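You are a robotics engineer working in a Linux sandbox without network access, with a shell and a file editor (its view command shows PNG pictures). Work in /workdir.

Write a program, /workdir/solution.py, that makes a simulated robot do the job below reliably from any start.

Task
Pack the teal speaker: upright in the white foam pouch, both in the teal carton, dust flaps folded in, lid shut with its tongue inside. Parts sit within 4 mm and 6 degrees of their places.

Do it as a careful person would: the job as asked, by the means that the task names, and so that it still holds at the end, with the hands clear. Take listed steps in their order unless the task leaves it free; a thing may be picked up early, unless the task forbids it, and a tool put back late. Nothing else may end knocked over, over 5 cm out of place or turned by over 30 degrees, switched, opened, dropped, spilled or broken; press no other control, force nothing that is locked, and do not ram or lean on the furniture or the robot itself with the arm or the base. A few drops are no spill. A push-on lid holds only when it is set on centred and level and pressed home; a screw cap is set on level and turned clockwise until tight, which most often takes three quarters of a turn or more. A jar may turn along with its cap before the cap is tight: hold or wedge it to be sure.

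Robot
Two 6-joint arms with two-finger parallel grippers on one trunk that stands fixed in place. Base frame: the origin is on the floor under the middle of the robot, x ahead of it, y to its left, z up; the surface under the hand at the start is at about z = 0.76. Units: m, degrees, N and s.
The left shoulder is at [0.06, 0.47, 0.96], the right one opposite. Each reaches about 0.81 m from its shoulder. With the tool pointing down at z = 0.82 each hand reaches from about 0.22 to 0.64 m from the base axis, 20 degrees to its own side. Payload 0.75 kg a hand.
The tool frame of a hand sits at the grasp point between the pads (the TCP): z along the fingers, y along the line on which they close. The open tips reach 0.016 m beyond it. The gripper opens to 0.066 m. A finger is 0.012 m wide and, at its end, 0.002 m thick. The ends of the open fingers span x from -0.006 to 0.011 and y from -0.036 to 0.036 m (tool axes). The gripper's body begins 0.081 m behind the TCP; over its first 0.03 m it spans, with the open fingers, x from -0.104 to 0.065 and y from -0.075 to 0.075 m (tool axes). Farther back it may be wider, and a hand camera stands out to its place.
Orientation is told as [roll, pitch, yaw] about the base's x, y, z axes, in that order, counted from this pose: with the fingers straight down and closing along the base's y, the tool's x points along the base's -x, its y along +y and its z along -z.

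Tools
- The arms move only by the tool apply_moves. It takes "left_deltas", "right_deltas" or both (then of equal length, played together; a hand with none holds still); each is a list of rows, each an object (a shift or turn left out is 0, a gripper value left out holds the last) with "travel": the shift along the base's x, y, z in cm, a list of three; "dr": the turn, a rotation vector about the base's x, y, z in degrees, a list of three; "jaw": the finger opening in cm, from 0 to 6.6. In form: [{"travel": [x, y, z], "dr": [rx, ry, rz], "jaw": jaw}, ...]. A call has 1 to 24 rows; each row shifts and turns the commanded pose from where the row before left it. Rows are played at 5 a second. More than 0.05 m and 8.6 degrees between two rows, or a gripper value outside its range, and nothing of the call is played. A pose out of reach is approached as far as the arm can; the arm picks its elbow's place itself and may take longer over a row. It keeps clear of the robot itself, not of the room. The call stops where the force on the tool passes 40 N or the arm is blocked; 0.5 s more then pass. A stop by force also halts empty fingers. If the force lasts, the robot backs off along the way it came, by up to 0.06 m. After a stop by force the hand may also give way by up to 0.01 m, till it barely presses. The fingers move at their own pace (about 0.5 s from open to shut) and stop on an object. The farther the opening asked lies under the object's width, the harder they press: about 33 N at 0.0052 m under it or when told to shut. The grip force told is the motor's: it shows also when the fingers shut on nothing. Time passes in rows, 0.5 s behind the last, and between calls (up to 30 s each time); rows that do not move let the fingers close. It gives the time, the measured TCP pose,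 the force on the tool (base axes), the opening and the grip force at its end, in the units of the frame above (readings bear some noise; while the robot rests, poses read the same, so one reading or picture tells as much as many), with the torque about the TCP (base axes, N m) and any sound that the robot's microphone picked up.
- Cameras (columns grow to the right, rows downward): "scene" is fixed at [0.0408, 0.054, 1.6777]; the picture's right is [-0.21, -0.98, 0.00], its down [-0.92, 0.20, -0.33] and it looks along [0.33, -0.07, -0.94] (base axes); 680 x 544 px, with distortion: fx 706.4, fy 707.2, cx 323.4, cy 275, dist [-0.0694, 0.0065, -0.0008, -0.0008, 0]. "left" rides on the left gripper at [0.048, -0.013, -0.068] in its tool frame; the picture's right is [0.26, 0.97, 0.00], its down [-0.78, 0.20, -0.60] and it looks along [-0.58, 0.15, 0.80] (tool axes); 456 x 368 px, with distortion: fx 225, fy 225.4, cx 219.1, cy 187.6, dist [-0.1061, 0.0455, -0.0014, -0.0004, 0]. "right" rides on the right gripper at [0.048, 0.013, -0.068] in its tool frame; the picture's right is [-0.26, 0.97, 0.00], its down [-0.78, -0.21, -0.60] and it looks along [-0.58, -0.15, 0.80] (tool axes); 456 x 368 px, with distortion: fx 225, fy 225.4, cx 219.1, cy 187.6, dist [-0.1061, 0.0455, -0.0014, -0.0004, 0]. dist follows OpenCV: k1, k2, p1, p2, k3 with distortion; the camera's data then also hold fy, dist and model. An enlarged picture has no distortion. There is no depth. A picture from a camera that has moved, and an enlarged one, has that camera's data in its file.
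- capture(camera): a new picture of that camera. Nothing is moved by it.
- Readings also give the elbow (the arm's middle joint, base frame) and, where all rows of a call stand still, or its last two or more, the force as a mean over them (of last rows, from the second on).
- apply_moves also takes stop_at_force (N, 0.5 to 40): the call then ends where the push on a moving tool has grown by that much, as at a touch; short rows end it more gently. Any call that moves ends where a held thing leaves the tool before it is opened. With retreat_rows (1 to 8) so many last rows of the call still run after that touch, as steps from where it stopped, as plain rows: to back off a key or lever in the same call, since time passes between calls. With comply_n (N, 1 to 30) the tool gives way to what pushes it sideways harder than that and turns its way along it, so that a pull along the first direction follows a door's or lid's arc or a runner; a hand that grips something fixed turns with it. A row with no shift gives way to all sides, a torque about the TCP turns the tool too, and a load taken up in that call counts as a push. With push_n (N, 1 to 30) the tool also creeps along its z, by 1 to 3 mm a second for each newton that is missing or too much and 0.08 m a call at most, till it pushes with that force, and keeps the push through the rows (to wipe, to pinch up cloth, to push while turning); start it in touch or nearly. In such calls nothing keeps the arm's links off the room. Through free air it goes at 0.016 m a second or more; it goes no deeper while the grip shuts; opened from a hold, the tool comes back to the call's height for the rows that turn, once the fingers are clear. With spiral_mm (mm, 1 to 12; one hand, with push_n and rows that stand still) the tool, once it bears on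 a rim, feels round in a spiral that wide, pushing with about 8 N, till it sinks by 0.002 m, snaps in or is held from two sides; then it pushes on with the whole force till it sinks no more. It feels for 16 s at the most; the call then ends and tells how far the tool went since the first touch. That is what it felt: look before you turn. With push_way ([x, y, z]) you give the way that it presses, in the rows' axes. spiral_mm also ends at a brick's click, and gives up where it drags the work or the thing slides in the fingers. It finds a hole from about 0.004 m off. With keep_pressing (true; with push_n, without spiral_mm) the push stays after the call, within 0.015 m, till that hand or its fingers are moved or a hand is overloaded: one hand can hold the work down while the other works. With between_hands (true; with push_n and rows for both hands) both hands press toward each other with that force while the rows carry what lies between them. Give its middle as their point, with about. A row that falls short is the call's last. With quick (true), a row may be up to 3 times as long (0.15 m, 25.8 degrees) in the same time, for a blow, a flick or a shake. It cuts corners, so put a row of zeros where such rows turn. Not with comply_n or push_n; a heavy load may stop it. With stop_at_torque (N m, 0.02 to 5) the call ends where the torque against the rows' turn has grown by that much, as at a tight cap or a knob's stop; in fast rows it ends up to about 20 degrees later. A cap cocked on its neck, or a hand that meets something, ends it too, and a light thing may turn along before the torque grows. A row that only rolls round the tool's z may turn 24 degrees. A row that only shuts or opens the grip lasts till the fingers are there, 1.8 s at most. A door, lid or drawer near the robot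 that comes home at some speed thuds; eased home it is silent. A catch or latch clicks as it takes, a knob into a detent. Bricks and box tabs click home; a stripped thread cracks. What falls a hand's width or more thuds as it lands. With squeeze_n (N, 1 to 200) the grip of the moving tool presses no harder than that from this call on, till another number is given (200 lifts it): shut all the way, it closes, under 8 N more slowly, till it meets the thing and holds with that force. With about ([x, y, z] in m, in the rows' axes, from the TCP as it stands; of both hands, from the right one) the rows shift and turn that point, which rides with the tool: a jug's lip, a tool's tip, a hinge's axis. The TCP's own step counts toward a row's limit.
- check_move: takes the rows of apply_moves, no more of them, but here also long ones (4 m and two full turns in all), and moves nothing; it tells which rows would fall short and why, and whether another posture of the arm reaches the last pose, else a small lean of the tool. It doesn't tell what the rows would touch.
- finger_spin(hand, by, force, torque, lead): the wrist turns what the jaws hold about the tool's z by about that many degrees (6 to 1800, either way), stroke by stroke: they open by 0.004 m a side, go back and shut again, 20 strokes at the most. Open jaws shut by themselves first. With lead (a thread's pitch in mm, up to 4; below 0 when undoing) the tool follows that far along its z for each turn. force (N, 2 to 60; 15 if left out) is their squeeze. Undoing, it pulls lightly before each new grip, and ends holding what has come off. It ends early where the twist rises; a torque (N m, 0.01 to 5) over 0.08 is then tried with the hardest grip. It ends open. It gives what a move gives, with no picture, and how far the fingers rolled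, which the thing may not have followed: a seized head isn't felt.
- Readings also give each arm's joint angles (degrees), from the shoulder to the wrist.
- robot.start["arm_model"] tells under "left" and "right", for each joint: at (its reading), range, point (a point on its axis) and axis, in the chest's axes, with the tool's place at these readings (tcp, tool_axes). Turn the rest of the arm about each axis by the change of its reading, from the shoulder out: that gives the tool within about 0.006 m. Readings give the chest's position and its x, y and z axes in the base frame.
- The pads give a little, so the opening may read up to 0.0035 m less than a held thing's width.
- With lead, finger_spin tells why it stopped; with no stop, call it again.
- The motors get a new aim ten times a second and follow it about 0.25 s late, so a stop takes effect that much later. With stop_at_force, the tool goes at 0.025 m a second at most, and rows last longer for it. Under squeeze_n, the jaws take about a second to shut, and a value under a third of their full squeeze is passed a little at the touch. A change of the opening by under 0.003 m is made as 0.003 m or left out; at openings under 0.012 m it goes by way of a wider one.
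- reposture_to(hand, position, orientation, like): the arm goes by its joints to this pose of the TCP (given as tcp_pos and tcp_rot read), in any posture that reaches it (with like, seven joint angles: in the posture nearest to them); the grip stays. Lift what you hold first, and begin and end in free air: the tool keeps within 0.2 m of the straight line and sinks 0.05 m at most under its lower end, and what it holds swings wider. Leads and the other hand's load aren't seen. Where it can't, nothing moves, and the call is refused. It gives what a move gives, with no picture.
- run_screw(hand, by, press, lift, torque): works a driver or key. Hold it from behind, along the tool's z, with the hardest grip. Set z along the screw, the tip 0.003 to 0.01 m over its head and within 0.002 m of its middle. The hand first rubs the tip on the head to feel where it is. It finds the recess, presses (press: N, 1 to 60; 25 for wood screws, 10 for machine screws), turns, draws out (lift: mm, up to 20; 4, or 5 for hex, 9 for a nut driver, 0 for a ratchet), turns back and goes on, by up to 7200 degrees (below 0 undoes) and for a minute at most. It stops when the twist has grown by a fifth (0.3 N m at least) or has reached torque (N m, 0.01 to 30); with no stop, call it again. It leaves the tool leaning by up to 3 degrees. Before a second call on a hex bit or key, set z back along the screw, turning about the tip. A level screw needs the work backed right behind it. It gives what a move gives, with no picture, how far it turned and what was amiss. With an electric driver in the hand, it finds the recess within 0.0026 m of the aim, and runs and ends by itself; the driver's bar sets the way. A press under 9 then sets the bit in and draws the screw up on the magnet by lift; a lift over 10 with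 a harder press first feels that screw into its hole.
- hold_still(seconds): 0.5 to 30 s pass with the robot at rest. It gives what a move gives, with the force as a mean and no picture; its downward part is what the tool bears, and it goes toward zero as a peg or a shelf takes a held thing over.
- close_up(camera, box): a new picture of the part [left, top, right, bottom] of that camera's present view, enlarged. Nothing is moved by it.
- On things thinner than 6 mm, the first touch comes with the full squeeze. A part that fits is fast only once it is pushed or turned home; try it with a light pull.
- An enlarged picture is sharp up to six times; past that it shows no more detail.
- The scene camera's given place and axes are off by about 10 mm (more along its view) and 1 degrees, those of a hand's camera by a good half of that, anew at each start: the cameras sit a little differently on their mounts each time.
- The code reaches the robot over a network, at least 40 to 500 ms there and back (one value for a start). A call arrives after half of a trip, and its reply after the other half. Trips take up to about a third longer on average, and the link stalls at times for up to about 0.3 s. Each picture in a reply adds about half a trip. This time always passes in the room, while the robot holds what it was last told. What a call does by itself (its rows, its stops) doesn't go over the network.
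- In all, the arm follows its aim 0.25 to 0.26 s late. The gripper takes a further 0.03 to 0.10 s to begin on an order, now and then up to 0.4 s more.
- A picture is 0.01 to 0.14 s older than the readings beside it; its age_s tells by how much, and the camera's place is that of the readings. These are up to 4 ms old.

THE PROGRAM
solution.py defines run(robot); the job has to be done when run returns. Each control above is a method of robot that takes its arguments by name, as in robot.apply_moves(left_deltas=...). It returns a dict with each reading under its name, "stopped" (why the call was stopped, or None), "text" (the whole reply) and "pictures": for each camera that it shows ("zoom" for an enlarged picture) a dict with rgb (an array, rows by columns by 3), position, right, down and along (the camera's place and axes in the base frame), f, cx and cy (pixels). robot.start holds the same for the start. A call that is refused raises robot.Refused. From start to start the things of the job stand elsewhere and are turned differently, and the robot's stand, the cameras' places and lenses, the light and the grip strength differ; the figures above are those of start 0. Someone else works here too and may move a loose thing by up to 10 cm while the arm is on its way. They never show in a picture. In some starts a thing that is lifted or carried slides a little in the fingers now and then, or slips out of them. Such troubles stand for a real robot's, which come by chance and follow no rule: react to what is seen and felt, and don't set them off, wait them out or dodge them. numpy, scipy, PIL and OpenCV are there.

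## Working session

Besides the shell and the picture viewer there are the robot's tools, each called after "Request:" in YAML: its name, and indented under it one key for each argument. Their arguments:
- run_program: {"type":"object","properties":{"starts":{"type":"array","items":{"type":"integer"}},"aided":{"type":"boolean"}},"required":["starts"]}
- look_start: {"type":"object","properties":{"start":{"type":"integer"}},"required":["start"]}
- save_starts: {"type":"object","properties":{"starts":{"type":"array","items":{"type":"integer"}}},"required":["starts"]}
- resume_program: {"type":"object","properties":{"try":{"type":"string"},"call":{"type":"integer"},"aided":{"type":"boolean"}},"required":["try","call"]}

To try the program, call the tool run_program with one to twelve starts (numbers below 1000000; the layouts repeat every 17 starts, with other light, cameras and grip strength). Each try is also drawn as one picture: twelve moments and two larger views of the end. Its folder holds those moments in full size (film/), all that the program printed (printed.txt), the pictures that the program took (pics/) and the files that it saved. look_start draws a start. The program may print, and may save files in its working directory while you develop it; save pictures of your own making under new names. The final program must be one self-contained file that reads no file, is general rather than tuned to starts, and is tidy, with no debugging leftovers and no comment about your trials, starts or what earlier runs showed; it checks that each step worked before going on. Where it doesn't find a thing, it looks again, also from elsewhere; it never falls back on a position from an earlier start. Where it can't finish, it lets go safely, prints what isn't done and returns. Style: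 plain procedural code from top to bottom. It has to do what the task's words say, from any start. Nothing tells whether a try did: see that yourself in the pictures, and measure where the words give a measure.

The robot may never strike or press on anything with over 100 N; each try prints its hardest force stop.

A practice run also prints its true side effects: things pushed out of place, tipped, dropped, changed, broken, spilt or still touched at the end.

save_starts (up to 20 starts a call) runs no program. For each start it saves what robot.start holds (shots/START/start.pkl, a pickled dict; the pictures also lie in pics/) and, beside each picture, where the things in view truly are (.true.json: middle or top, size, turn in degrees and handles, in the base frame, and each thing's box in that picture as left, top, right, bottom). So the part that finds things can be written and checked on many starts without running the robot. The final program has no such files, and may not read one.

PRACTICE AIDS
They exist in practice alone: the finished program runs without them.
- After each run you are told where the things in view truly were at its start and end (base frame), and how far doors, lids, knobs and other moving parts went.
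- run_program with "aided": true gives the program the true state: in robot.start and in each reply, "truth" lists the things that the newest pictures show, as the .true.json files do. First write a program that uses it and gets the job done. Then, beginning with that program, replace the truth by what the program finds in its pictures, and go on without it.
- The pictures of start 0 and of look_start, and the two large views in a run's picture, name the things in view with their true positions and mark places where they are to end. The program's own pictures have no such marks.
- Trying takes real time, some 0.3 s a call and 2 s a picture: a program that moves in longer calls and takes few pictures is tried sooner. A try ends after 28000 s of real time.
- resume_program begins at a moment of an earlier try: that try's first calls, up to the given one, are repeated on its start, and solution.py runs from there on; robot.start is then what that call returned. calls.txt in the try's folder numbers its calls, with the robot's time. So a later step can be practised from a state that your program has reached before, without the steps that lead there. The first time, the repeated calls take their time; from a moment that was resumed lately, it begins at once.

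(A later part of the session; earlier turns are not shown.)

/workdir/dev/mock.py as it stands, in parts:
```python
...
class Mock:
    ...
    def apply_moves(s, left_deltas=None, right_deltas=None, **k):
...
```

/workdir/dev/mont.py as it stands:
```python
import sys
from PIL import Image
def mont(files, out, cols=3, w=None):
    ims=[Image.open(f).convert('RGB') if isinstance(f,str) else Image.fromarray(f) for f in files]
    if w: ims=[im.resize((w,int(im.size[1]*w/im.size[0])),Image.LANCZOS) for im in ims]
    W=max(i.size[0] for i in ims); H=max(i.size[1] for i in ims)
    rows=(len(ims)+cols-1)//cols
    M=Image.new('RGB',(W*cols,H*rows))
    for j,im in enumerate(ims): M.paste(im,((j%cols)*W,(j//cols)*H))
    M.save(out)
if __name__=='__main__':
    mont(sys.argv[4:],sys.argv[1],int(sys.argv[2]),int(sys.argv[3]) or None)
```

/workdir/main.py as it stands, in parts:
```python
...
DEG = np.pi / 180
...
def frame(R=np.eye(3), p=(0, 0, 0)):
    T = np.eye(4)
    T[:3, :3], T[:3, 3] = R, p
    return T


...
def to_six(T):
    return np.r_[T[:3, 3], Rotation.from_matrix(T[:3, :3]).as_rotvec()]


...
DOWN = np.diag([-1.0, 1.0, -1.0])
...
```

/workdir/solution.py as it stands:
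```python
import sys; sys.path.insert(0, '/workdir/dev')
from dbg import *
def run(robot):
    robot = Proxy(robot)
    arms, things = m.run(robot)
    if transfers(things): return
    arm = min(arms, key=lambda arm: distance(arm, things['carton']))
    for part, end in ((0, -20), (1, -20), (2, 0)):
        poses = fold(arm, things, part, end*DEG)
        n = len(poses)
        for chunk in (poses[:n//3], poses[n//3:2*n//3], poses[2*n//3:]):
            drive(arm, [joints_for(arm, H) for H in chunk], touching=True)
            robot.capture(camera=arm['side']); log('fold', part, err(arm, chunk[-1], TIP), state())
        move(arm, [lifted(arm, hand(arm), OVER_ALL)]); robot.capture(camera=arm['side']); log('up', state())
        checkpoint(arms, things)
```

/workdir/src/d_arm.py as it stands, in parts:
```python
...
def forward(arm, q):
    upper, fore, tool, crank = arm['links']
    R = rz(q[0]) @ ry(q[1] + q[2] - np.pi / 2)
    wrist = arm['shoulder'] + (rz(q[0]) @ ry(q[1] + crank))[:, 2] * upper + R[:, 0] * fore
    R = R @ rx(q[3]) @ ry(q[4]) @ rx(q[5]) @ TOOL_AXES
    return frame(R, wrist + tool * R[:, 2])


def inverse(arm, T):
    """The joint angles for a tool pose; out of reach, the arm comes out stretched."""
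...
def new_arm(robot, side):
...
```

View /workdir/runs/012_start5/film.png

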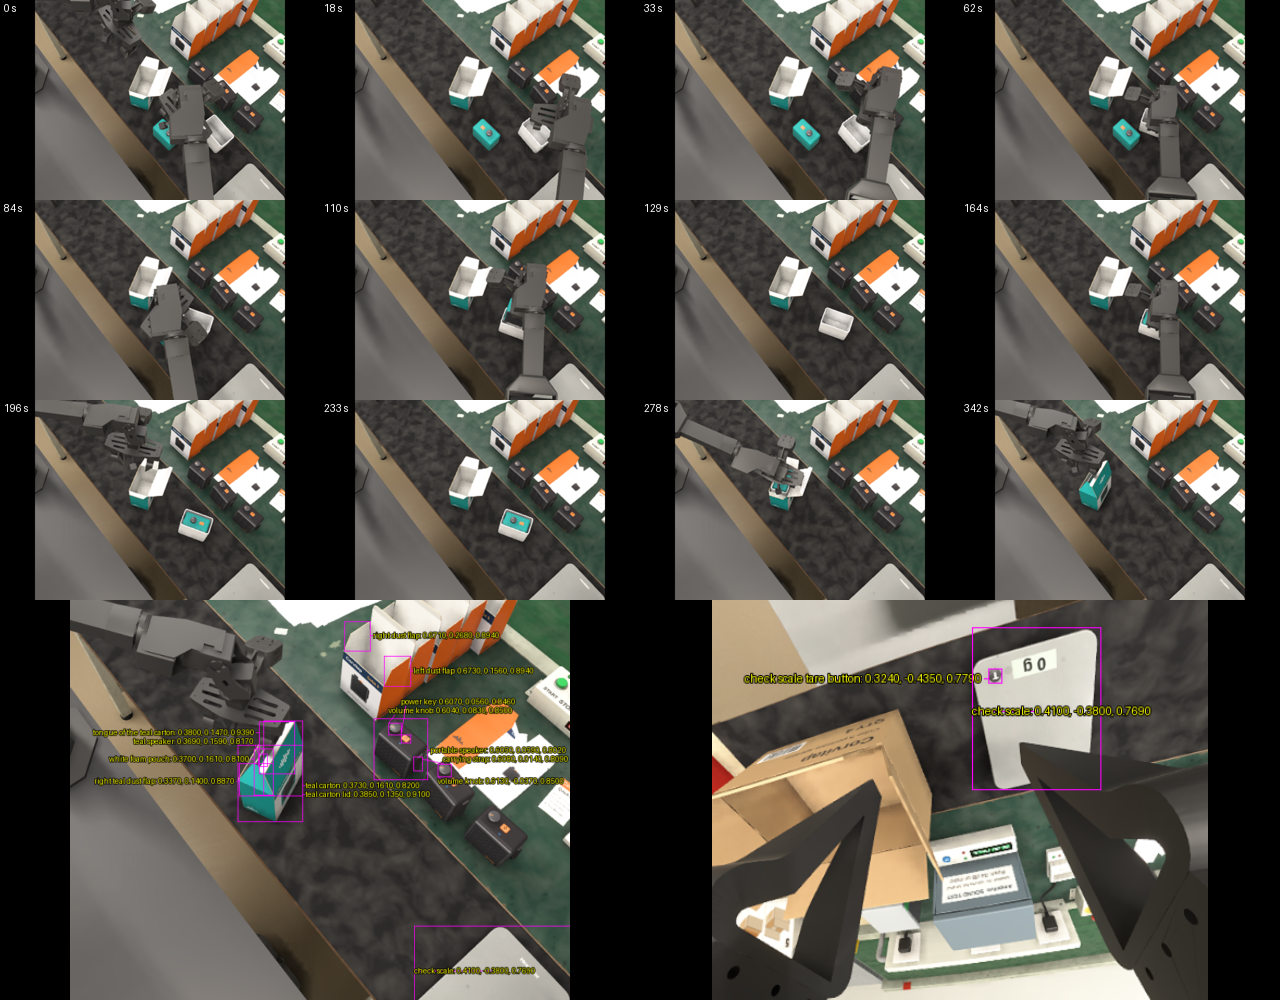

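```bash
cd /workdir; cut -c1-220 runs/012_start8/dbg.txt | grep -v fingers; echo; cut -c1-220 runs/012_start1/dbg.txt | grep -v fingers
```

```text
[4] scene speaker q0.94 [389. -23. -80.]
[5] scene pouch q1.00 [ 437. -161.   44.]
[6] scene carton q0.90 [412. 167. -47.]
[10] look r pouch fit 7 q1.00 change [ 2.8  2.4 -0.6 -5.6] tilt [-0.1 -0. ] vs truth [-5.4 -2.5 -0.6]
[13] look r pouch fit 9 q1.00 change [-3.   3.   0.2  1.4] tilt [-0.1  0.2] vs truth [-9.6 -1.9 -0.4]
[15] look r pouch fit 10 q1.00 change [0.6 1.9 0.  3.1] tilt [-0.1 -0.2] vs truth [-10.4  -0.1  -0.3]
[17] look r pouch fit 11 q1.00 change [-0.1  1.1 -0.1  0.5] tilt [-0.2 -0. ] vs truth [-11.2   0.6  -0.4]
[19] look r pouch fit 12 q1.00 change [ 0.2 -0.3  0.2  0.1] tilt [ 0.1 -0.1] vs truth [-10.9   0.5  -0.1]
[19] == move pouch right pitch 0 [260.  -1.  90.] t=34.3 real=109
[21] look r pouch fit 13 q1.00 change [ 0.1 -0.4  0.7  0.1] tilt [-0.   0.1] vs truth [-10.6   0.3   0.6]
[23] look r pouch fit 14 q1.00 change [-0.   1.2 -1.3  0.2] tilt [-0.2 -0.1] vs truth [-11.4   1.1  -0.7]
[26]   settle [-1.2 -0.8 -1. ] [-1.4 -0.6 -2.3] [-0.3  0.2 -3.4] turn [-0.3 -0.5 -0.1]
[27]   lower [-0.3  0.2  1.8]
[29]   settle [-0.3  0.2  2.8] [-2.5 -3.4 -2.3] [ 0.7 -0.1 -2.7] turn [ 0.  -0.4 -0.3]
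[30]   jaw 0 {'squeeze_n': 3} 0.0571 2.0
[31] hold fit 14 q1.00 gap 0.0574 change [ 0. -0.  0.  0. -0.  0.] tips [ 1.9  0.7 77.2] pou [444, -152, 829] -137.0 t0 spe [395, -16, 808] -81.0 t0
[32] hold fit 14 q1.00 gap 0.0574 change [ 0. -0.  0.  0. -0.  0.] tips [ 1.9  0.7 77.2] pou [272, 2, 829] -90.0 t0 spe [395, -16, 808] -81.0 t0
[33]   lower [0.2 1.3 0.9]
[34]   jaw 0 {'squeeze_n': 3} 0.0574 1.7
[35]   jaw 0.066 {} 0.0659 0.0
[38] look r pouch fit 15 q1.00 change [-0.9  0.3  1.2 -0.3] tilt [ 0.1 -0.2] vs truth [-11.8   0.1   1.2]
[38] checkpoint 38 car [420, 173, 819] -47.0 t0 f+ 132.0 f- 132.0 lid 140.1 pou [272, -1, 805] -90.0 t0 spe [395, -16, 808] -81.0 t0 tongue 100.0 t=64.2 real=206
[38] == move speaker right pitch 10 pouch t=64.2 real=206
[40] look r speaker fit 16 q0.96 change [-1.1  1.1 -0.9 -0.3] tilt [ 0. -0.] vs truth [-10.7   0.9  -0.9]
[42] look r speaker fit 17 q0.94 change [-0.5 -0.5 -0.1  0. ] tilt [-0.  0.] vs truth [-11.2   1.4  -1. ]
[49]   settle [-2.9 -1.7 -2.6] [-1.8 -2.4 -5.6] [-1.7  0.1 -1. ] [ 1.7  2.7 -0.1] [-0.6 -2.9 -0.1] [1.4 1.4 0.6] [-1.1 -0.4  0.2] turn [-0.3  0.4 -0.1]
[51] FAIL lower the right hand met something on its way down fit 17 0.9391304347826087
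[51] FAIL carry_next the right hand met something on its way down fit 17 0.9391304347826087
[54] scene speaker q0.94 [389. -23. -80.]
[55] scene pouch q1.00 [265.  -9.  90.]
[56] scene carton q0.89 [412. 167. -47.]
[58] look r pouch fit 23 q1.00 change [ 0.8 -0.7  1.2 -0.2] tilt [ 0.  -0.1] vs truth [-11.6  -0.1   1.2]
[58] == move speaker right pitch 10 pouch t=94.8 real=300
[60] look r speaker fit 24 q0.96 change [-1.   0.5 -0.9 -0.3] tilt [-0. -0.] vs truth [-10.5   1.5  -0.9]
[62] look r speaker fit 25 q0.92 change [ 0.1 -1.1 -0.1  0. ] tilt [0. 0.] vs truth [-11.6   1.3  -0.9]
[66]   settle [-2.2 -4.  -6.2] [-0.4 -1.2 -0.8] [1.  1.  0.2] [0.4 0.4 0.1] turn [-0.2 -0.   0.1]
[67]   lower [0.7 1.8 3.8]
[68]   settle [0.7 1.8 4.8] [0.2 0.9 0.7] turn [-0.1 -0.1  0.1]
[69]   jaw 0 {'squeeze_n': 25} 0.0515 26.5
[71] hold fit 26 q1.00 gap 0.0515 change [-0.8  0.1 -0.3  0.6 -0.1  0.2] tips [ 0.1 -0.9 72.4] pou [272, -1, 805] -90.0 t0 spe [392, -20, 826] -80.0 t1
[73] look r pouch fit 27 q1.00 change [ 0.3  0.4 -0.2 -0.2] tilt [-0.  -0.1] vs truth [-12.    0.3   1. ]
[75] hold fit 28 q1.00 gap 0.0515 change [ 0.  -0.1  0.1  0.1  0.1  0.1] tips [ 0.1 -0.9 72.3] pou [272, -1, 805] -90.0 t0 spe [269, -4, 908] -91.0 t1
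[82]   settle [-0.2 -0.   2.8] [-0.4 -1.  -1. ] [-0.9 -0.9 -3. ] [ 0.1 -2.7 -5.7] [-0.8  0.6  1.2] [1.2 1.  3.7] [1.8 3.4 1.1] turn [ 0.3 -0.6  0.1]
[83]   lower [-0.2  0.5  0.7]
[84]   lower [-2.7 -0.6 -0.1]
[90]   settle [-2.7 -0.6  4.9] [-2.8 -4.8 -2.9] [ 2.   1.1 -1.8] [ 0.9  0.2 -1.9] [-0.7 -0.5 -2. ] [ 0.5  1.5 -1.9] [-0.1 -0.  -2.1] turn [ 0.  -0.1  0.1]
[91]   jaw 0 {'squeeze_n': 3} 0.052 4.0
[92]   jaw 0.055999999999999994 {} 0.056 0.1
[95] look r pouch fit 29 q0.81 change [-3.  -4.3 -0.4  0.1] tilt [-0.2 -0.2] vs truth [-11.7   0.3   0.6]
[95] checkpoint 95 car [420, 173, 819] -47.0 t0 f+ 132.0 f- 132.0 lid 140.1 pou [276, -4, 805] -90.0 t0 spe [278, -7, 812] -90.0 t0 tongue 100.0 t=145.6 real=468
[95] == move pouch left pitch 0 carton t=145.6 real=468
[100] look l pouch fit 33 q0.71 change [-31.6  21.2  -0.1  -0.4] tilt [-0.  -0.1] vs truth [-33.  -31.3   0.5]
[104] look l pouch fit 36 q0.68 change [ 11.8 -24.7  -0.1  -2. ] tilt [ 0.2 -0.1] vs truth [ -8.2 -19.7   0.4]
[107] FAIL look the pouch is not where it was seen before fit 38 0.5233160621761658
[107] FAIL carry_next the pouch is not where it was seen before fit 38 0.5233160621761658
[110] scene pouch q0.52 [269. -11.  90.]
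[111] scene carton q0.90 [412. 167. -47.]
[113] look r pouch fit 42 q0.65 change [ 0.6 -0.9  1.  -0.8] tilt [-2.6  5.3] vs truth [-10.7   0.7   1. ]
[113] == move pouch left pitch 0 carton t=180.8 real=561
[119] look l pouch fit 46 q0.76 change [-21.3  -0.3  -0.8   2.7] tilt [-0.  -0.2] vs truth [-10.6 -20.7   0.1]
[123] FAIL look the pouch is not where it was seen before fit 49 0.639269406392694
[123] FAIL carry_next the pouch is not where it was seen before fit 49 0.639269406392694

[4] scene speaker q0.97 [ 411. -218.  -87.]
[5] scene pouch q1.00 [402. -70. 157.]
[6] scene carton q0.88 [ 440.  114. -167.]
[10] look r pouch fit 7 q0.99 change [  6.1 -41.8   0.2   1.9] tilt [-0.  0.] vs truth [-3.7  1.2  0.2]
[13] look r pouch fit 9 q1.00 change [-4.9 -0.5 -0.  -1.6] tilt [0.2 0.1] vs truth [ 1.  -0.1  0.2]
[15] look r pouch fit 10 q1.00 change [-1.9 -0.8 -0.7 -1.7] tilt [-0.1 -0.1] vs truth [ 3.1 -0.2 -0.5]
[17] look r pouch fit 11 q1.00 change [-0.  -0.7  0.4  0.2] tilt [0.4 0.1] vs truth [ 3.4  0.5 -0.1]
[19] look r pouch fit 12 q1.00 change [ 0.1  0.3  0.3 -0.1] tilt [-0. -0.] vs truth [3.2 0.2 0.2]
[19] == move speaker right pitch 0 pouch t=32.0 real=103
[21] look r speaker fit 13 q1.00 change [-3.5 -4.6 -1.3 -0.8] tilt [-0.  0.] vs truth [ 3.9 -0.3 -1.3]
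[23] look r speaker fit 14 q0.92 change [-0.9 -0.6 -0.9  0.1] tilt [-0. -0.] vs truth [ 3.3  0.6 -2.2]
[28]   settle [-0.8  1.5 -0.2] [-2.  -1.3 -1.4] [ 1.2  0.8 -1.9] [-0.5 -0.8 -2. ] [-0.3  0.6 -2.7] turn [0.1 0.2 0.4]
[29]   lower [1.  1.4 4. ]
[30]   settle [1.  1.4 5. ] [-0.4 -0.3 -0.5] turn [-0.1  0.   0.2]
[31]   jaw 0 {'squeeze_n': 25} 0.0517 23.6
[33] hold fit 15 q0.99 gap 0.0517 change [-0.4 -0.7  0.1  0.9 -0.  -0. ] tips [ 1.  -1.  70.6] pou [416, -30, 805] 156.0 t0 spe [417, -179, 830] -87.0 t1
[36] look r pouch fit 16 q1.00 change [-0.1  0.4 -0.2  0.1] tilt [ 0.  -0.1] vs truth [ 3.1 -0.1 -0.1]
[38] hold fit 17 q0.98 gap 0.0517 change [ 0.  -0.1  0.  -0.  -0.1  0.2] tips [ 1.  -1.  70.6] pou [416, -30, 805] 156.0 t0 spe [419, -27, 918] 155.0 t2
[45]   settle [-3.  -0.9 -7.6] [-2.2 -2.3 -2.8] [2.9 2.7 2.2] [-0.5 -2.   2.3] [ 0.7  2.2 -5. ] [-2.4 -2.3 -4.8] [ 0.3 -0.3 -3.1] turn [ 0.1 -0.2 -0.2]
[46]   lower [3.4 4.1 3.4]
[47]   lower [-2.5 -3.2 -5.7]
[53]   settle [-2.5 -3.2 -0.7] [-3.8 -4.  -0.9] [ 1.6  1.4 -0.6] [ 1.1  0.1 -0.7] [ 0.9  0.1 -0.9] [-2.3 -1.  -0.7] [ 0.8  0.5 -0.8] turn [-0.2  0.2  0.2]
[54]   jaw 0 {'squeeze_n': 3} 0.0521 4.5
[55]   jaw 0.055999999999999994 {} 0.0561 0.1
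[58] look r pouch fit 18 q0.78 change [ 0.3 -4.3  0.2 -0.8] tilt [ 0.1 -0.1] vs truth [ 3.7 -0.1  0.1]
[58] checkpoint 58 car [460, 149, 819] -169.0 t0 f+ 132.0 f- 132.0 lid 140.1 pou [417, -26, 805] 155.0 t0 spe [417, -27, 812] 156.0 t0 tongue 100.0 t=80.8 real=274
[58] == move pouch left pitch 10 carton t=80.8 real=274
[63] look l pouch fit 22 q0.77 change [ 8.3  8.4 -0.7  4.5] tilt [-0.1  0. ] vs truth [-7.4 -4.2 -0.6]
[66] look l pouch fit 24 q0.67 change [ 2.7 -0.5  0.  -1.6] tilt [-0.1  0.1] vs truth [-9.7 -2.8 -0.6]
[68] look l pouch fit 25 q0.66 change [ 2.4  3.  -0.5 -1.4] tilt [ 0.7 -1.9] vs truth [-13.1  -4.6  -1. ]
[70] look l pouch fit 26 q0.84 change [-0.4  0.9  0.5  0.1] tilt [-1.1 -0.8] vs truth [-13.1  -5.6  -0.5]
[72] look l pouch fit 27 q0.68 change [-1.1 -3.  -0.5  0.2] tilt [2.6 7.3] vs truth [-10.8  -3.3  -1. ]
[74] look l pouch fit 28 q0.74 change [-2.2 -3.2  0.5  0.3] tilt [1.3 5.4] vs truth [-7.6 -1.3 -0.5]
[76] look l pouch fit 29 q0.67 change [ 2.6 -0.3  0.4 -0.2] tilt [-0.   0.9] vs truth [-9.9 -0.  -0.1]
[80]   settle [ 2.6 -4.5  7.7] [-1.1  0.7 -3.8] [-0.7  2.  -3.6] [ 0.   0.4 -3.1] turn [-0.1 -0.2  0. ]
[81]   lower [ 0.6 -2.  -0.1]
[83]   settle [ 0.6 -2.   0.9] [-1.4  1.2 -0.7] [ 0.3 -0.5 -3.4] turn [-0.3 -0.2  0. ]
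[84]   jaw 0 {'squeeze_n': 25} 0.0565 22.6
[86] hold fit 30 q0.52 gap 0.0565 change [-1.  -2.4 -0.   0.4 -0.8 -0.5] tips [ 1.2  2.4 76. ] pou [414, -24, 828] 155.0 t1 spe [414, -24, 835] 155.0 t1
[88] look l carton fit 31 q0.93 change [ 9.6  3.7 -0.1  0.9] tilt [0. 0.] vs truth [-10.9  -1.   -0.1]
[90] hold fit 32 q0.50 gap 0.0565 change [-1.   0.1 -0.1 -0.3 -0.8 -0.1] tips [ 2.2  2.4 76.1] pou [459, 145, 936] -167.0 t2 spe [459, 145, 943] -167.0 t2
[93]   settle [-0.3 -0.9  0.8] [-1.9  1.9 -0.4] [ 0.3 -0.3 -0.6] turn [-0.1 -0.1  0.1]
[95] FAIL lower the left hand met something on its way down fit 32 0.49523809523809526
[95] FAIL carry_next the left hand met something on its way down fit 32 0.49523809523809526
[98] scene carton q0.81 [ 440.  115. -167.]
[98] == move pouch left pitch 12 carton t=141.1 real=477
[101] look l carton fit 34 q0.70 change [11.   4.1 -0.6  0.5] tilt [0. 0.] vs truth [-11.6  -1.6  -0.6]
[103] hold fit 35 q0.49 gap 0.0567 change [ 0.  -0.4  0.5 -1.  -0.6  0.4] tips [ 2.1  2.8 75.6] pou [457, 143, 952] -167.0 t3 spe [456, 143, 959] -167.0 t3
[104]   settle [-0.3  0.5 -0.5] turn [-0.  -0.2 -0. ]
[106] FAIL lower the left hand met something on its way down fit 35 0.4855769230769231
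[106] FAIL carry_next the left hand met something on its way down fit 35 0.4855769230769231
[111] scene carton q0.11 None
```

```bash
cd /workdir; ls runs; ls runs/012_start5 | grep -v fit_ | head -20; sed -n 52,64p runs/012_start5/calls.txt | cut -c1-400; cat runs/012_start5/pics/$(ls runs/012_start5/pics | grep json | sed -n 20p) | head -40
```

```text
002_start0
003_start16
004_start3
005_start3
006_start0
007_start3
008_start3
009_start3
010_start1
010_start8
011_start1
011_start8
012_start1
012_start5
012_start8
calls.txt
ck_156.pkl
ck_167.pkl
ck_176.pkl
ck_37.pkl
ck_89.pkl
dbg.txt
film
film.png
pics
printed.txt
solution.py
52 109.7 s apply_moves
53 110.1 s close_up
54 111.9 s apply_moves
55 113.0 s apply_moves
56 114.1 s apply_moves
57 115.1 s apply_moves
58 116.2 s apply_moves
59 117.3 s apply_moves
60 118.4 s apply_moves
61 120.1 s apply_moves
62 121.6 s apply_moves
63 127.3 s apply_moves
64 128.4 s apply_moves
{"position": [0.3536, 0.0039, 0.9502], "right": [0.9871, -0.1599, -0.0019], "down": [-0.1276, -0.7948, 0.5935], "along": [-0.0964, -0.5855, -0.8049], "f": 334.1, "cx": 268.3, "cy": 294.8, "age_s": 0.019}
```

```bash
cd /workdir; python3 dev/mont.py /tmp/m.png 3 520 runs/012_start1/fit_0{18,25,27,28,30,32}.jpg
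```

```text
(no output)
```

View /tmp/m.png

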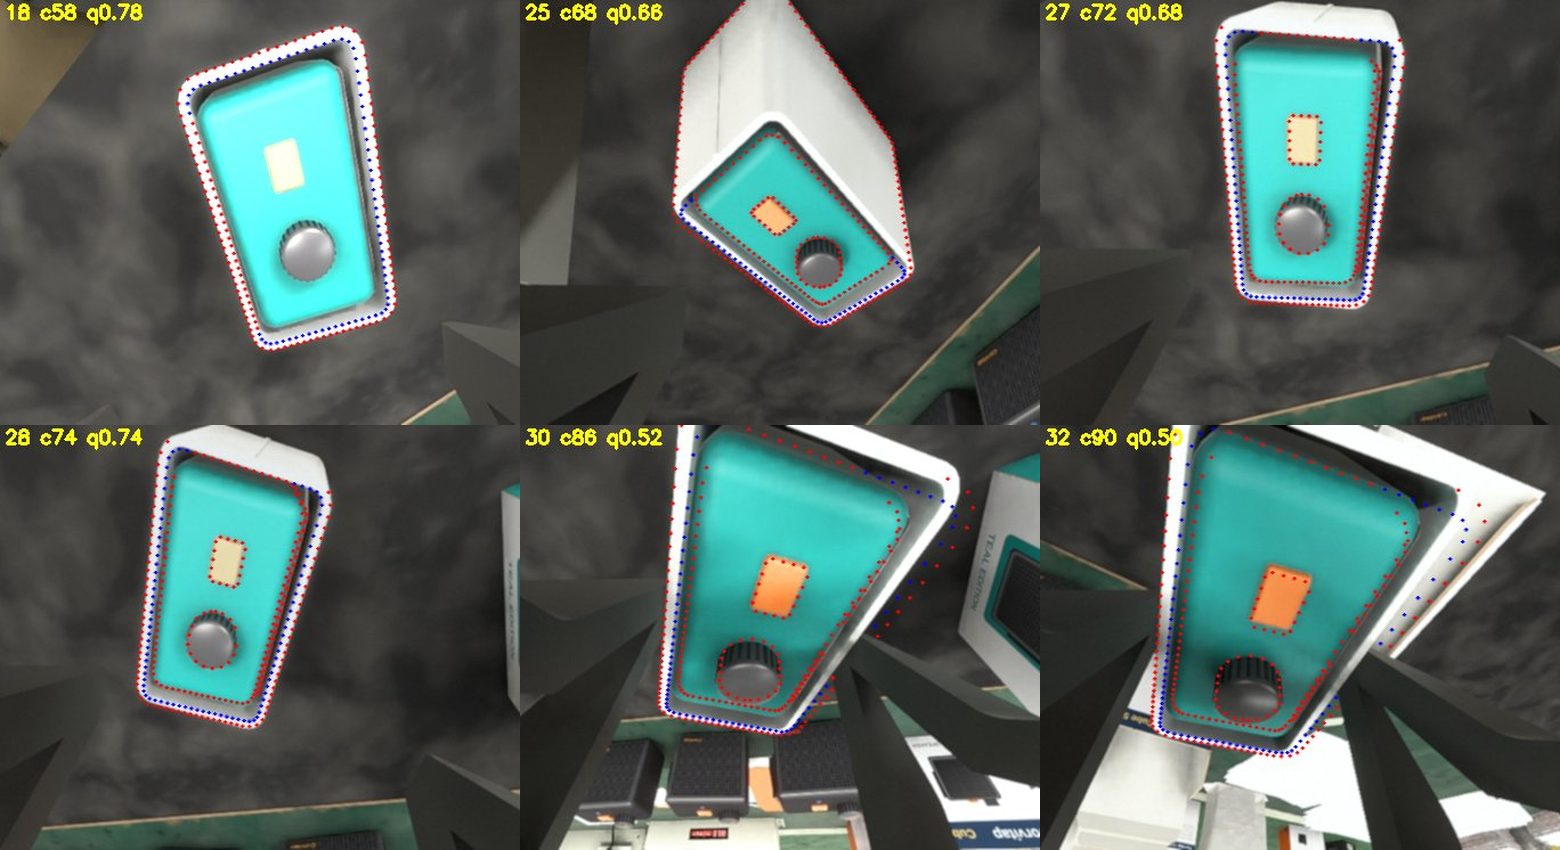

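```bash
cd /workdir; python3 dev/mont.py /tmp/m.png 3 520 runs/012_start1/fit_019.jpg runs/012_start8/fit_030.jpg runs/012_start5/fit_027.jpg runs/012_start8/fit_0{33,36,38}.jpg; cat runs/009_start3/solution.py | head -70
```

```text
import sys; sys.path.insert(0, '/workdir/dev')
from dbg import *
def run(robot):
    robot = Proxy(robot)
    print(list(robot.start.keys()))
    def go(rows, **k):
        r = robot.apply_moves(right_deltas=rows, **k)
        z = robot.close_up(camera='right', box=[100, 40, 400, 300])
        log(r['right_tcp_pos'], r['right_tcp_rot'], r['right_grip_width'], r['right_finger_force'], r['right_force'], state())
    go([{}])
    for f in (12, 6, 3, 1.5, 1):
        go([dict(jaw=0), {}], squeeze_n=f)
    go([dict(jaw=5.6), {}])
```

View /tmp/m.png

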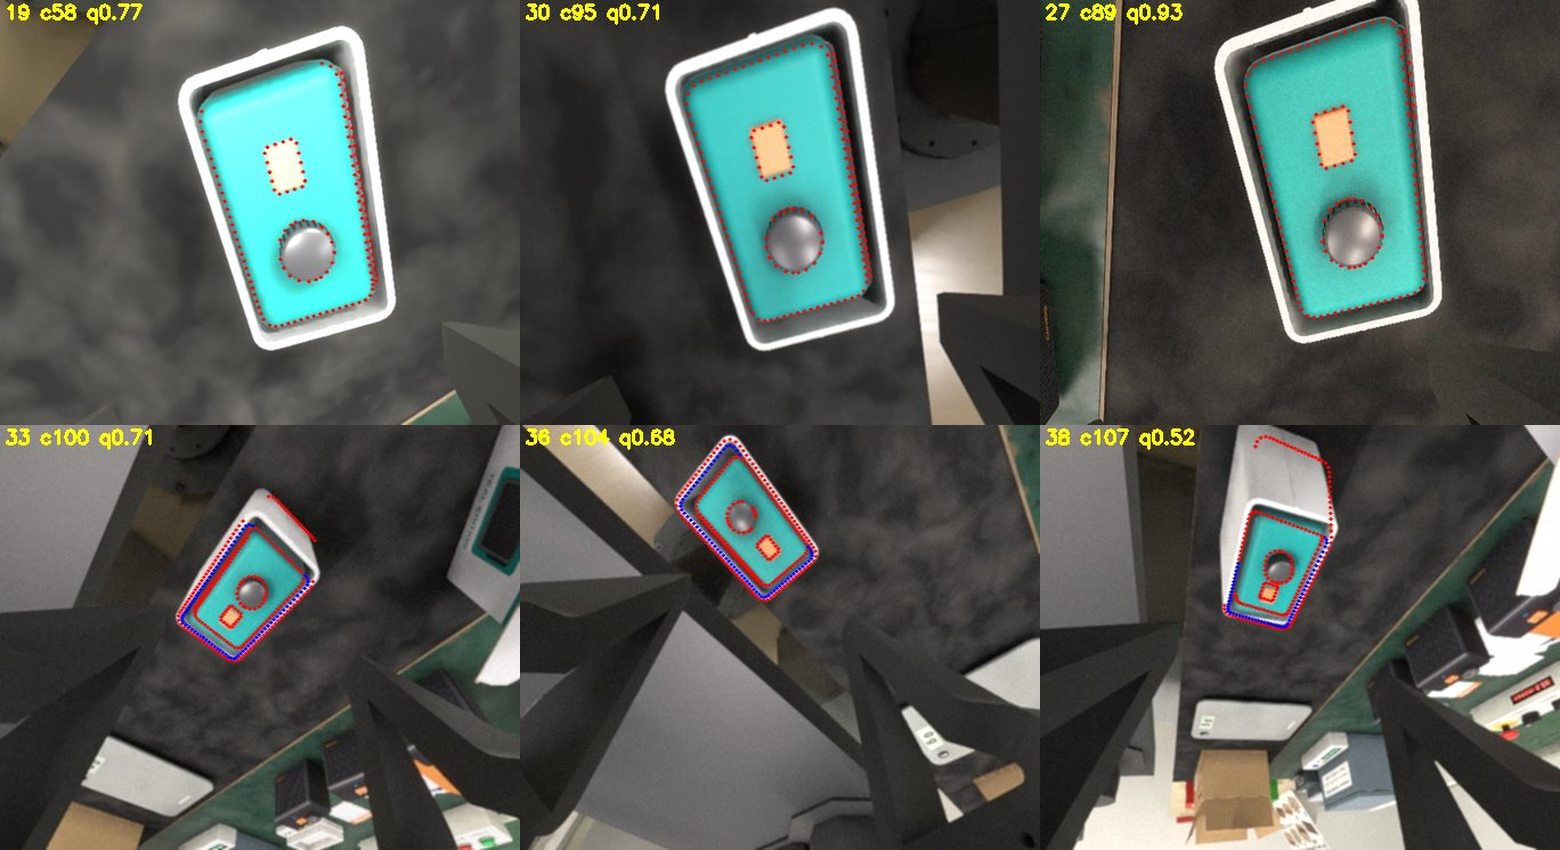

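```bash
cd /workdir; cp solution.py dev/sol_fold1.py; cat > solution.py <<'EOF'
import sys; sys.path.insert(0, '/workdir/dev')
from dbg import *
def run(robot):
    arms = [new_arm(robot, s) for s in ('left', 'right')]
    rng = np.random.default_rng(1); data = []
    goal = [inverse(a, frame(DOWN, [0.42, 0.17*s, 0.99])) for a, s in zip(arms, (1, -1))]
    def go(qs, n=1, pad=0):
        rows = {}
        for a, q in zip(arms, qs):
            aim = forward(a, q); last = a['aim']; step = to_six(inv(last) @ aim)
            rows[a['side']+'_deltas'] = [dict(travel=(last[:3, :3] @ step[:3]*100/n).tolist(), dr=(last[:3, :3] @ step[3:]/DEG/n).tolist())]*n+[{}]*pad
            a['aim'] = aim
        r = robot.apply_moves(**rows)
        data.append((np.array(qs), n, pad, {k: v for k, v in r.items() if k not in ('pictures', 'truth', 'text')}))
    go(goal, 6); go(goal)
    q = np.array(goal); amp = np.array([.6, 1.6, .6, .4, .7, .4])*DEG
    for i in range(60):
        if i % 4 == 3: go(q); continue
        q = q + rng.uniform(-1, 1, (2, 6))*amp - 0.15*(q-goal)
        go(q)
    pickle.dump((data, [{k: v for k, v in a.items() if k not in ('robot', 'lens')} for a in arms]), open('probe.pkl', 'wb'))
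EOF
```

```text
(no output)
```

Request:
run_program:
  starts: [8,1,5,0]
  aided: true

```text
start 8: the program ran to its end; ended at 65 s after 62 calls; force stops 0; side effects: none; picture: runs/013_start8/film.png
truly, at the start (base frame, m): teal carton middle [0.42, 0.173, 0.819], turned -47.0 degrees; white foam pouch middle [0.443, -0.155, 0.805], turned -137.0 degrees; teal speaker middle [0.395, -0.016, 0.808], turned -81.0 degrees; right teal dust flap middle [0.373, 0.221, 0.889], turned to 132.0 degrees (shut 0.0, open 90.0); tongue of the teal carton middle [0.362, 0.119, 0.926], turned to 100.0 degrees (shut 90.0, open 0.0); teal carton lid middle [0.376, 0.132, 0.899], turned to 140.1 degrees (shut 0.0, open 90.0); left teal dust flap middle [0.464, 0.122, 0.889], turned to 132.0 degrees (shut 0.0, open 90.0); right dust flap middle [0.621, 0.218, 0.894], turned to 90.0 degrees (shut 0.0, open 90.0); tuck flap middle [0.653, 0.162, 0.952], turned to 12.0 degrees (shut 90.0, open 0.0); left dust flap middle [0.623, 0.106, 0.894], turned to 90.0 degrees (shut 0.0, open 90.0); carton lid middle [0.655, 0.162, 0.911], turned to 90.0 degrees (shut 0.0, open 90.0); volume knob middle [0.554, 0.033, 0.85], turned to 60.0 degrees (shut 0.0, open 120.0); speaker carton middle [0.621, 0.162, 0.819], turned 91.0 degrees; power key middle [0.557, 0.006, 0.846], slid to -0.0 (shut 0.0, open 0.002); right dust flap middle [0.695, 0.225, 0.894], turned to 90.0 degrees (shut 0.0, open 90.0); portable speaker middle [0.555, 0.008, 0.802], turned -86.0 degrees
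truly, at the end (base frame, m): teal carton middle [0.42, 0.173, 0.819], turned -47.0 degrees; white foam pouch middle [0.443, -0.155, 0.805], turned -137.0 degrees; teal speaker middle [0.395, -0.016, 0.808], turned -81.0 degrees; tongue of the teal carton middle [0.362, 0.119, 0.926], turned to 100.0 degrees (shut 90.0, open 0.0); teal carton lid middle [0.376, 0.132, 0.899], turned to 140.1 degrees (shut 0.0, open 90.0); left teal dust flap middle [0.464, 0.122, 0.889], turned to 132.0 degrees (shut 0.0, open 90.0); right teal dust flap middle [0.373, 0.221, 0.889], turned to 132.0 degrees (shut 0.0, open 90.0); volume knob middle [0.565, -0.207, 0.85], turned to 60.0 degrees (shut 0.0, open 120.0); power key middle [0.567, -0.234, 0.846], slid to -0.0 (shut 0.0, open 0.002); power key middle [0.562, -0.114, 0.846], slid to -0.0 (shut 0.0, open 0.002); volume knob middle [0.563, -0.087, 0.85], turned to 60.0 degrees (shut 0.0, open 120.0); carrying strap middle [0.555, -0.156, 0.809], turned to -0.0 degrees (shut 0.0, open 180.0); right dust flap middle [0.621, 0.218, 0.894], turned to 90.0 degrees (shut 0.0, open 90.0); portable speaker middle [0.565, -0.232, 0.802], turned -87.0 degrees; portable speaker middle [0.56, -0.112, 0.802], turned -96.0 degrees; left dust flap middle [0.623, 0.106, 0.894], turned to 90.0 degrees (shut 0.0, open 90.0)
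truly, parts that move: right teal dust flap turns from 0 (shut) to 90 (open) degrees: 132 at the start, 132 to 132 on the way, 132 at the end; tongue of the teal carton turns from 90 (shut) to 0 (open) degrees: 100 at the start, 100 to 100 on the way, 100 at the end; teal carton lid turns from 0 (shut) to 90 (open) degrees: 140.1 at the start, 140.1 to 140.1 on the way, 140.1 at the end; left teal dust flap turns from 0 (shut) to 90 (open) degrees: 132 at the start, 132 to 132 on the way, 132 at the end; right dust flap turns from 0 (shut) to 90 (open) degrees: 90 at the start, 90 to 90 on the way, 90 at the end; tuck flap turns from 90 (shut) to 0 (open) degrees: 12 at the start, 12 to 12 on the way, 12 at the end; left dust flap turns from 0 (shut) to 90 (open) degrees: 90 at the start, 90 to 90 on the way, 90 at the end; carton lid turns from 0 (shut) to 90 (open) degrees: 90 at the start, 90 to 90 on the way, 90 at the end

start 1: the program crashed; ended at 0 s after 1 calls; force stops 0; side effects: none; picture: runs/013_start1/film.png
truly, at the start (base frame, m): teal carton middle [0.46, 0.149, 0.819], turned -169.0 degrees; white foam pouch middle [0.416, -0.03, 0.805], turned 156.0 degrees; teal speaker middle [0.42, -0.175, 0.808], turned -88.0 degrees; volume knob middle [0.665, -0.207, 0.85], turned to 60.0 degrees (shut 0.0, open 120.0); power key middle [0.662, -0.114, 0.846], slid to -0.0 (shut 0.0, open 0.002); left teal dust flap middle [0.394, 0.138, 0.889], turned to 132.0 degrees (shut 0.0, open 90.0); power key middle [0.667, -0.234, 0.846], slid to -0.0 (shut 0.0, open 0.002); volume knob middle [0.663, -0.087, 0.85], turned to 60.0 degrees (shut 0.0, open 120.0); carrying strap middle [0.655, -0.156, 0.809], turned to -0.0 degrees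 (shut 0.0, open 180.0); portable speaker middle [0.66, -0.112, 0.802], turned -96.0 degrees; check scale middle [0.46, -0.43, 0.769], turned -90.0 degrees; portable speaker middle [0.665, -0.232, 0.802], turned -87.0 degrees; power key middle [0.657, 0.006, 0.846], slid to -0.0 (shut 0.0, open 0.002); volume knob middle [0.654, 0.033, 0.85], turned to 60.0 degrees (shut 0.0, open 120.0); check scale tare button middle [0.374, -0.485, 0.779], slid to -0.0 (shut 0.0, open 0.002); right teal dust flap middle [0.525, 0.165, 0.889], turned to 132.0 degrees (shut 0.0, open 90.0)
truly, at the end (base frame, m): teal carton middle [0.46, 0.149, 0.819], turned -169.0 degrees; white foam pouch middle [0.416, -0.03, 0.805], turned 156.0 degrees; teal speaker middle [0.42, -0.175, 0.808], turned -88.0 degrees; volume knob middle [0.665, -0.207, 0.85], turned to 60.0 degrees (shut 0.0, open 120.0); power key middle [0.662, -0.114, 0.846], slid to -0.0 (shut 0.0, open 0.002); left teal dust flap middle [0.394, 0.138, 0.889], turned to 132.0 degrees (shut 0.0, open 90.0); power key middle [0.667, -0.234, 0.846], slid to -0.0 (shut 0.0, open 0.002); volume knob middle [0.663, -0.087, 0.85], turned to 60.0 degrees (shut 0.0, open 120.0); carrying strap middle [0.655, -0.156, 0.809], turned to -0.0 degrees (shut 0.0, open 180.0); portable speaker middle [0.66, -0.112, 0.802], turned -96.0 degrees; check scale middle [0.46, -0.43, 0.769], turned -90.0 degrees; portable speaker middle [0.665, -0.232, 0.802], turned -87.0 degrees; power key middle [0.657, 0.006, 0.846], slid to -0.0 (shut 0.0, open 0.002); volume knob middle [0.654, 0.033, 0.85], turned to 60.0 degrees (shut 0.0, open 120.0); check scale tare button middle [0.374, -0.485, 0.779], slid to -0.0 (shut 0.0, open 0.002); right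 teal dust flap middle [0.525, 0.165, 0.889], turned to 132.0 degrees (shut 0.0, open 90.0)
truly, parts that move: volume knob turns from 0 (shut) to 120 (open) degrees: 60 at the start, 60 to 60 on the way, 60 at the end; power key slides from 0 (shut) to 2 (open) mm: -0 at the start, -0 to -0 on the way, -0 at the end; left teal dust flap turns from 0 (shut) to 90 (open) degrees: 132 at the start, 132 to 132 on the way, 132 at the end; volume knob turns from 0 (shut) to 120 (open) degrees: 60 at the start, 60 to 60 on the way, 60 at the end; carrying strap turns from 0 (shut) to 180 (open) degrees: -0 at the start, -0 to -0 on the way, -0 at the end; volume knob turns from 0 (shut) to 120 (open) degrees: 60 at the start, 60 to 60 on the way, 60 at the end; check scale tare button slides from 0 (shut) to 2 (open) mm: -0 at the start, -0 to -0 on the way, -0 at the end; right teal dust flap turns from 0 (shut) to 90 (open) degrees: 132 at the start, 132 to 132 on the way, 132 at the end
Traceback (most recent call last):
  File "solution.py", line 15, in run
    go(goal, 6); go(goal)
    ~~^^^^^^^^^
  File "solution.py", line 13, in go
    r = robot.apply_moves(**rows)
Refused: row 1 steps farther than a row can; nothing moved

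start 5: the program ran to its end; ended at 70 s after 62 calls; force stops 0; side effects: none; picture: runs/013_start5/film.png
truly, at the start (base frame, m): teal carton middle [0.398, 0.143, 0.819], turned 32.0 degrees; white foam pouch middle [0.481, -0.149, 0.805], turned -92.0 degrees; teal speaker middle [0.348, -0.042, 0.808], turned 95.0 degrees; left teal dust flap middle [0.456, 0.177, 0.889], turned to 132.0 degrees (shut 0.0, open 90.0); right teal dust flap middle [0.342, 0.106, 0.889], turned to 132.0 degrees (shut 0.0, open 90.0); tongue of the teal carton middle [0.44, 0.076, 0.926], turned to 100.0 degrees (shut 90.0, open 0.0); teal carton lid middle [0.429, 0.093, 0.899], turned to 140.1 degrees (shut 0.0, open 90.0); power key middle [0.612, -0.064, 0.846], slid to -0.0 (shut 0.0, open 0.002); volume knob middle [0.613, -0.037, 0.85], turned to 60.0 degrees (shut 0.0, open 120.0); volume knob middle [0.615, -0.157, 0.85], turned to 60.0 degrees (shut 0.0, open 120.0); volume knob middle [0.604, 0.083, 0.85], turned to 60.0 degrees (shut 0.0, open 120.0); carrying strap middle [0.605, -0.106, 0.809], turned to -0.0 degrees (shut 0.0, open 180.0); power key middle [0.617, -0.184, 0.846], slid to -0.0 (shut 0.0, open 0.002); portable speaker middle [0.61, -0.061, 0.802], turned -96.0 degrees; right dust flap middle [0.671, 0.268, 0.894], turned to 90.0 degrees (shut 0.0, open 90.0); power key middle [0.607, 0.056, 0.846], slid to -0.0 (shut 0.0, open 0.002)
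truly, at the end (base frame, m): teal carton middle [0.398, 0.143, 0.819], turned 32.0 degrees; white foam pouch middle [0.481, -0.149, 0.805], turned -92.0 degrees; teal speaker middle [0.348, -0.042, 0.808], turned 95.0 degrees; left teal dust flap middle [0.456, 0.177, 0.889], turned to 132.0 degrees (shut 0.0, open 90.0); tongue of the teal carton middle [0.44, 0.076, 0.926], turned to 100.0 degrees (shut 90.0, open 0.0); teal carton lid middle [0.429, 0.093, 0.899], turned to 140.1 degrees (shut 0.0, open 90.0); right teal dust flap middle [0.342, 0.106, 0.889], turned to 132.0 degrees (shut 0.0, open 90.0); volume knob middle [0.615, -0.157, 0.85], turned to 60.0 degrees (shut 0.0, open 120.0); power key middle [0.617, -0.184, 0.846], slid to -0.0 (shut 0.0, open 0.002); volume knob middle [0.604, 0.083, 0.85], turned to 60.0 degrees (shut 0.0, open 120.0); power key middle [0.612, -0.064, 0.846], slid to -0.0 (shut 0.0, open 0.002); carrying strap middle [0.605, -0.106, 0.809], turned to -0.0 degrees (shut 0.0, open 180.0); portable speaker middle [0.615, -0.181, 0.802], turned -87.0 degrees; carrying strap middle [0.617, -0.226, 0.809], turned to -0.0 degrees (shut 0.0, open 180.0); power key middle [0.607, 0.056, 0.846], slid to -0.0 (shut 0.0, open 0.002); volume knob middle [0.613, -0.037, 0.85], turned to 60.0 degrees (shut 0.0, open 120.0)
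truly, parts that move: left teal dust flap turns from 0 (shut) to 90 (open) degrees: 132 at the start, 132 to 132 on the way, 132 at the end; right teal dust flap turns from 0 (shut) to 90 (open) degrees: 132 at the start, 132 to 132 on the way, 132 at the end; tongue of the teal carton turns from 90 (shut) to 0 (open) degrees: 100 at the start, 100 to 100 on the way, 100 at the end; teal carton lid turns from 0 (shut) to 90 (open) degrees: 140.1 at the start, 140.1 to 140.1 on the way, 140.1 at the end; power key slides from 0 (shut) to 2 (open) mm: -0 at the start, -0 to -0 on the way, -0 at the end; volume knob turns from 0 (shut) to 120 (open) degrees: 60 at the start, 60 to 60 on the way, 60 at the end; volume knob turns from 0 (shut) to 120 (open) degrees: 60 at the start, 60 to 60 on the way, 60 at the end; volume knob turns from 0 (shut) to 120 (open) degrees: 60 at the start, 60 to 60 on the way, 60 at the end

start 0: the program ran to its end; ended at 72 s after 62 calls; force stops 0; side effects: none; picture: runs/013_start0/film.png
truly, at the start (base frame, m): teal carton middle [0.386, 0.155, 0.819], turned -56.0 degrees; white foam pouch middle [0.435, -0.034, 0.805], turned 177.0 degrees; teal speaker middle [0.297, -0.122, 0.808], turned 43.0 degrees; right teal dust flap middle [0.347, 0.21, 0.889], turned to 132.0 degrees (shut 0.0, open 90.0); teal carton lid middle [0.337, 0.122, 0.899], turned to 140.1 degrees (shut 0.0, open 90.0); tongue of the teal carton middle [0.32, 0.111, 0.926], turned to 100.0 degrees (shut 90.0, open 0.0); left teal dust flap middle [0.422, 0.098, 0.889], turned to 132.0 degrees (shut 0.0, open 90.0); right dust flap middle [0.621, 0.268, 0.894], turned to 90.0 degrees (shut 0.0, open 90.0); tuck flap middle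 [0.653, 0.213, 0.952], turned to 12.0 degrees (shut 90.0, open 0.0); left dust flap middle [0.623, 0.156, 0.894], turned to 90.0 degrees (shut 0.0, open 90.0); volume knob middle [0.554, 0.083, 0.85], turned to 60.0 degrees (shut 0.0, open 120.0); carton lid middle [0.655, 0.213, 0.911], turned to 90.0 degrees (shut 0.0, open 90.0); volume knob middle [0.565, -0.157, 0.85], turned to 60.0 degrees (shut 0.0, open 120.0); power key middle [0.557, 0.056, 0.846], slid to -0.0 (shut 0.0, open 0.002); power key middle [0.562, -0.064, 0.846], slid to -0.0 (shut 0.0, open 0.002); volume knob middle [0.563, -0.037, 0.85], turned to 60.0 degrees (shut 0.0, open 120.0)
truly, at the end (base frame, m): teal carton middle [0.386, 0.155, 0.819], turned -56.0 degrees; white foam pouch middle [0.435, -0.034, 0.805], turned 177.0 degrees; teal speaker middle [0.297, -0.122, 0.808], turned 43.0 degrees; left teal dust flap middle [0.422, 0.098, 0.889], turned to 132.0 degrees (shut 0.0, open 90.0); right teal dust flap middle [0.347, 0.21, 0.889], turned to 132.0 degrees (shut 0.0, open 90.0); teal carton lid middle [0.337, 0.122, 0.899], turned to 140.1 degrees (shut 0.0, open 90.0); tongue of the teal carton middle [0.32, 0.111, 0.926], turned to 100.0 degrees (shut 90.0, open 0.0); volume knob middle [0.565, -0.157, 0.85], turned to 60.0 degrees (shut 0.0, open 120.0); power key middle [0.567, -0.184, 0.846], slid to -0.0 (shut 0.0, open 0.002); volume knob middle [0.554, 0.083, 0.85], turned to 60.0 degrees (shut 0.0, open 120.0); power key middle [0.562, -0.064, 0.846], slid to -0.0 (shut 0.0, open 0.002); portable speaker middle [0.565, -0.181, 0.802], turned -87.0 degrees; carrying strap middle [0.555, -0.106, 0.809], turned to -0.0 degrees (shut 0.0, open 180.0); left dust flap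 middle [0.623, 0.156, 0.894], turned to 90.0 degrees (shut 0.0, open 90.0); power key middle [0.557, 0.056, 0.846], slid to -0.0 (shut 0.0, open 0.002); volume knob middle [0.563, -0.037, 0.85], turned to 60.0 degrees (shut 0.0, open 120.0)
truly, parts that move: right teal dust flap turns from 0 (shut) to 90 (open) degrees: 132 at the start, 132 to 132 on the way, 132 at the end; teal carton lid turns from 0 (shut) to 90 (open) degrees: 140.1 at the start, 140.1 to 140.1 on the way, 140.1 at the end; tongue of the teal carton turns from 90 (shut) to 0 (open) degrees: 100 at the start, 100 to 100 on the way, 100 at the end; left teal dust flap turns from 0 (shut) to 90 (open) degrees: 132 at the start, 132 to 132 on the way, 132 at the end; right dust flap turns from 0 (shut) to 90 (open) degrees: 90 at the start, 90 to 90 on the way, 90 at the end; tuck flap turns from 90 (shut) to 0 (open) degrees: 12 at the start, 12 to 12 on the way, 12 at the end; left dust flap turns from 0 (shut) to 90 (open) degrees: 90 at the start, 90 to 90 on the way, 90 at the end; volume knob turns from 0 (shut) to 120 (open) degrees: 60 at the start, 60 to 60 on the way, 60 at the end
```

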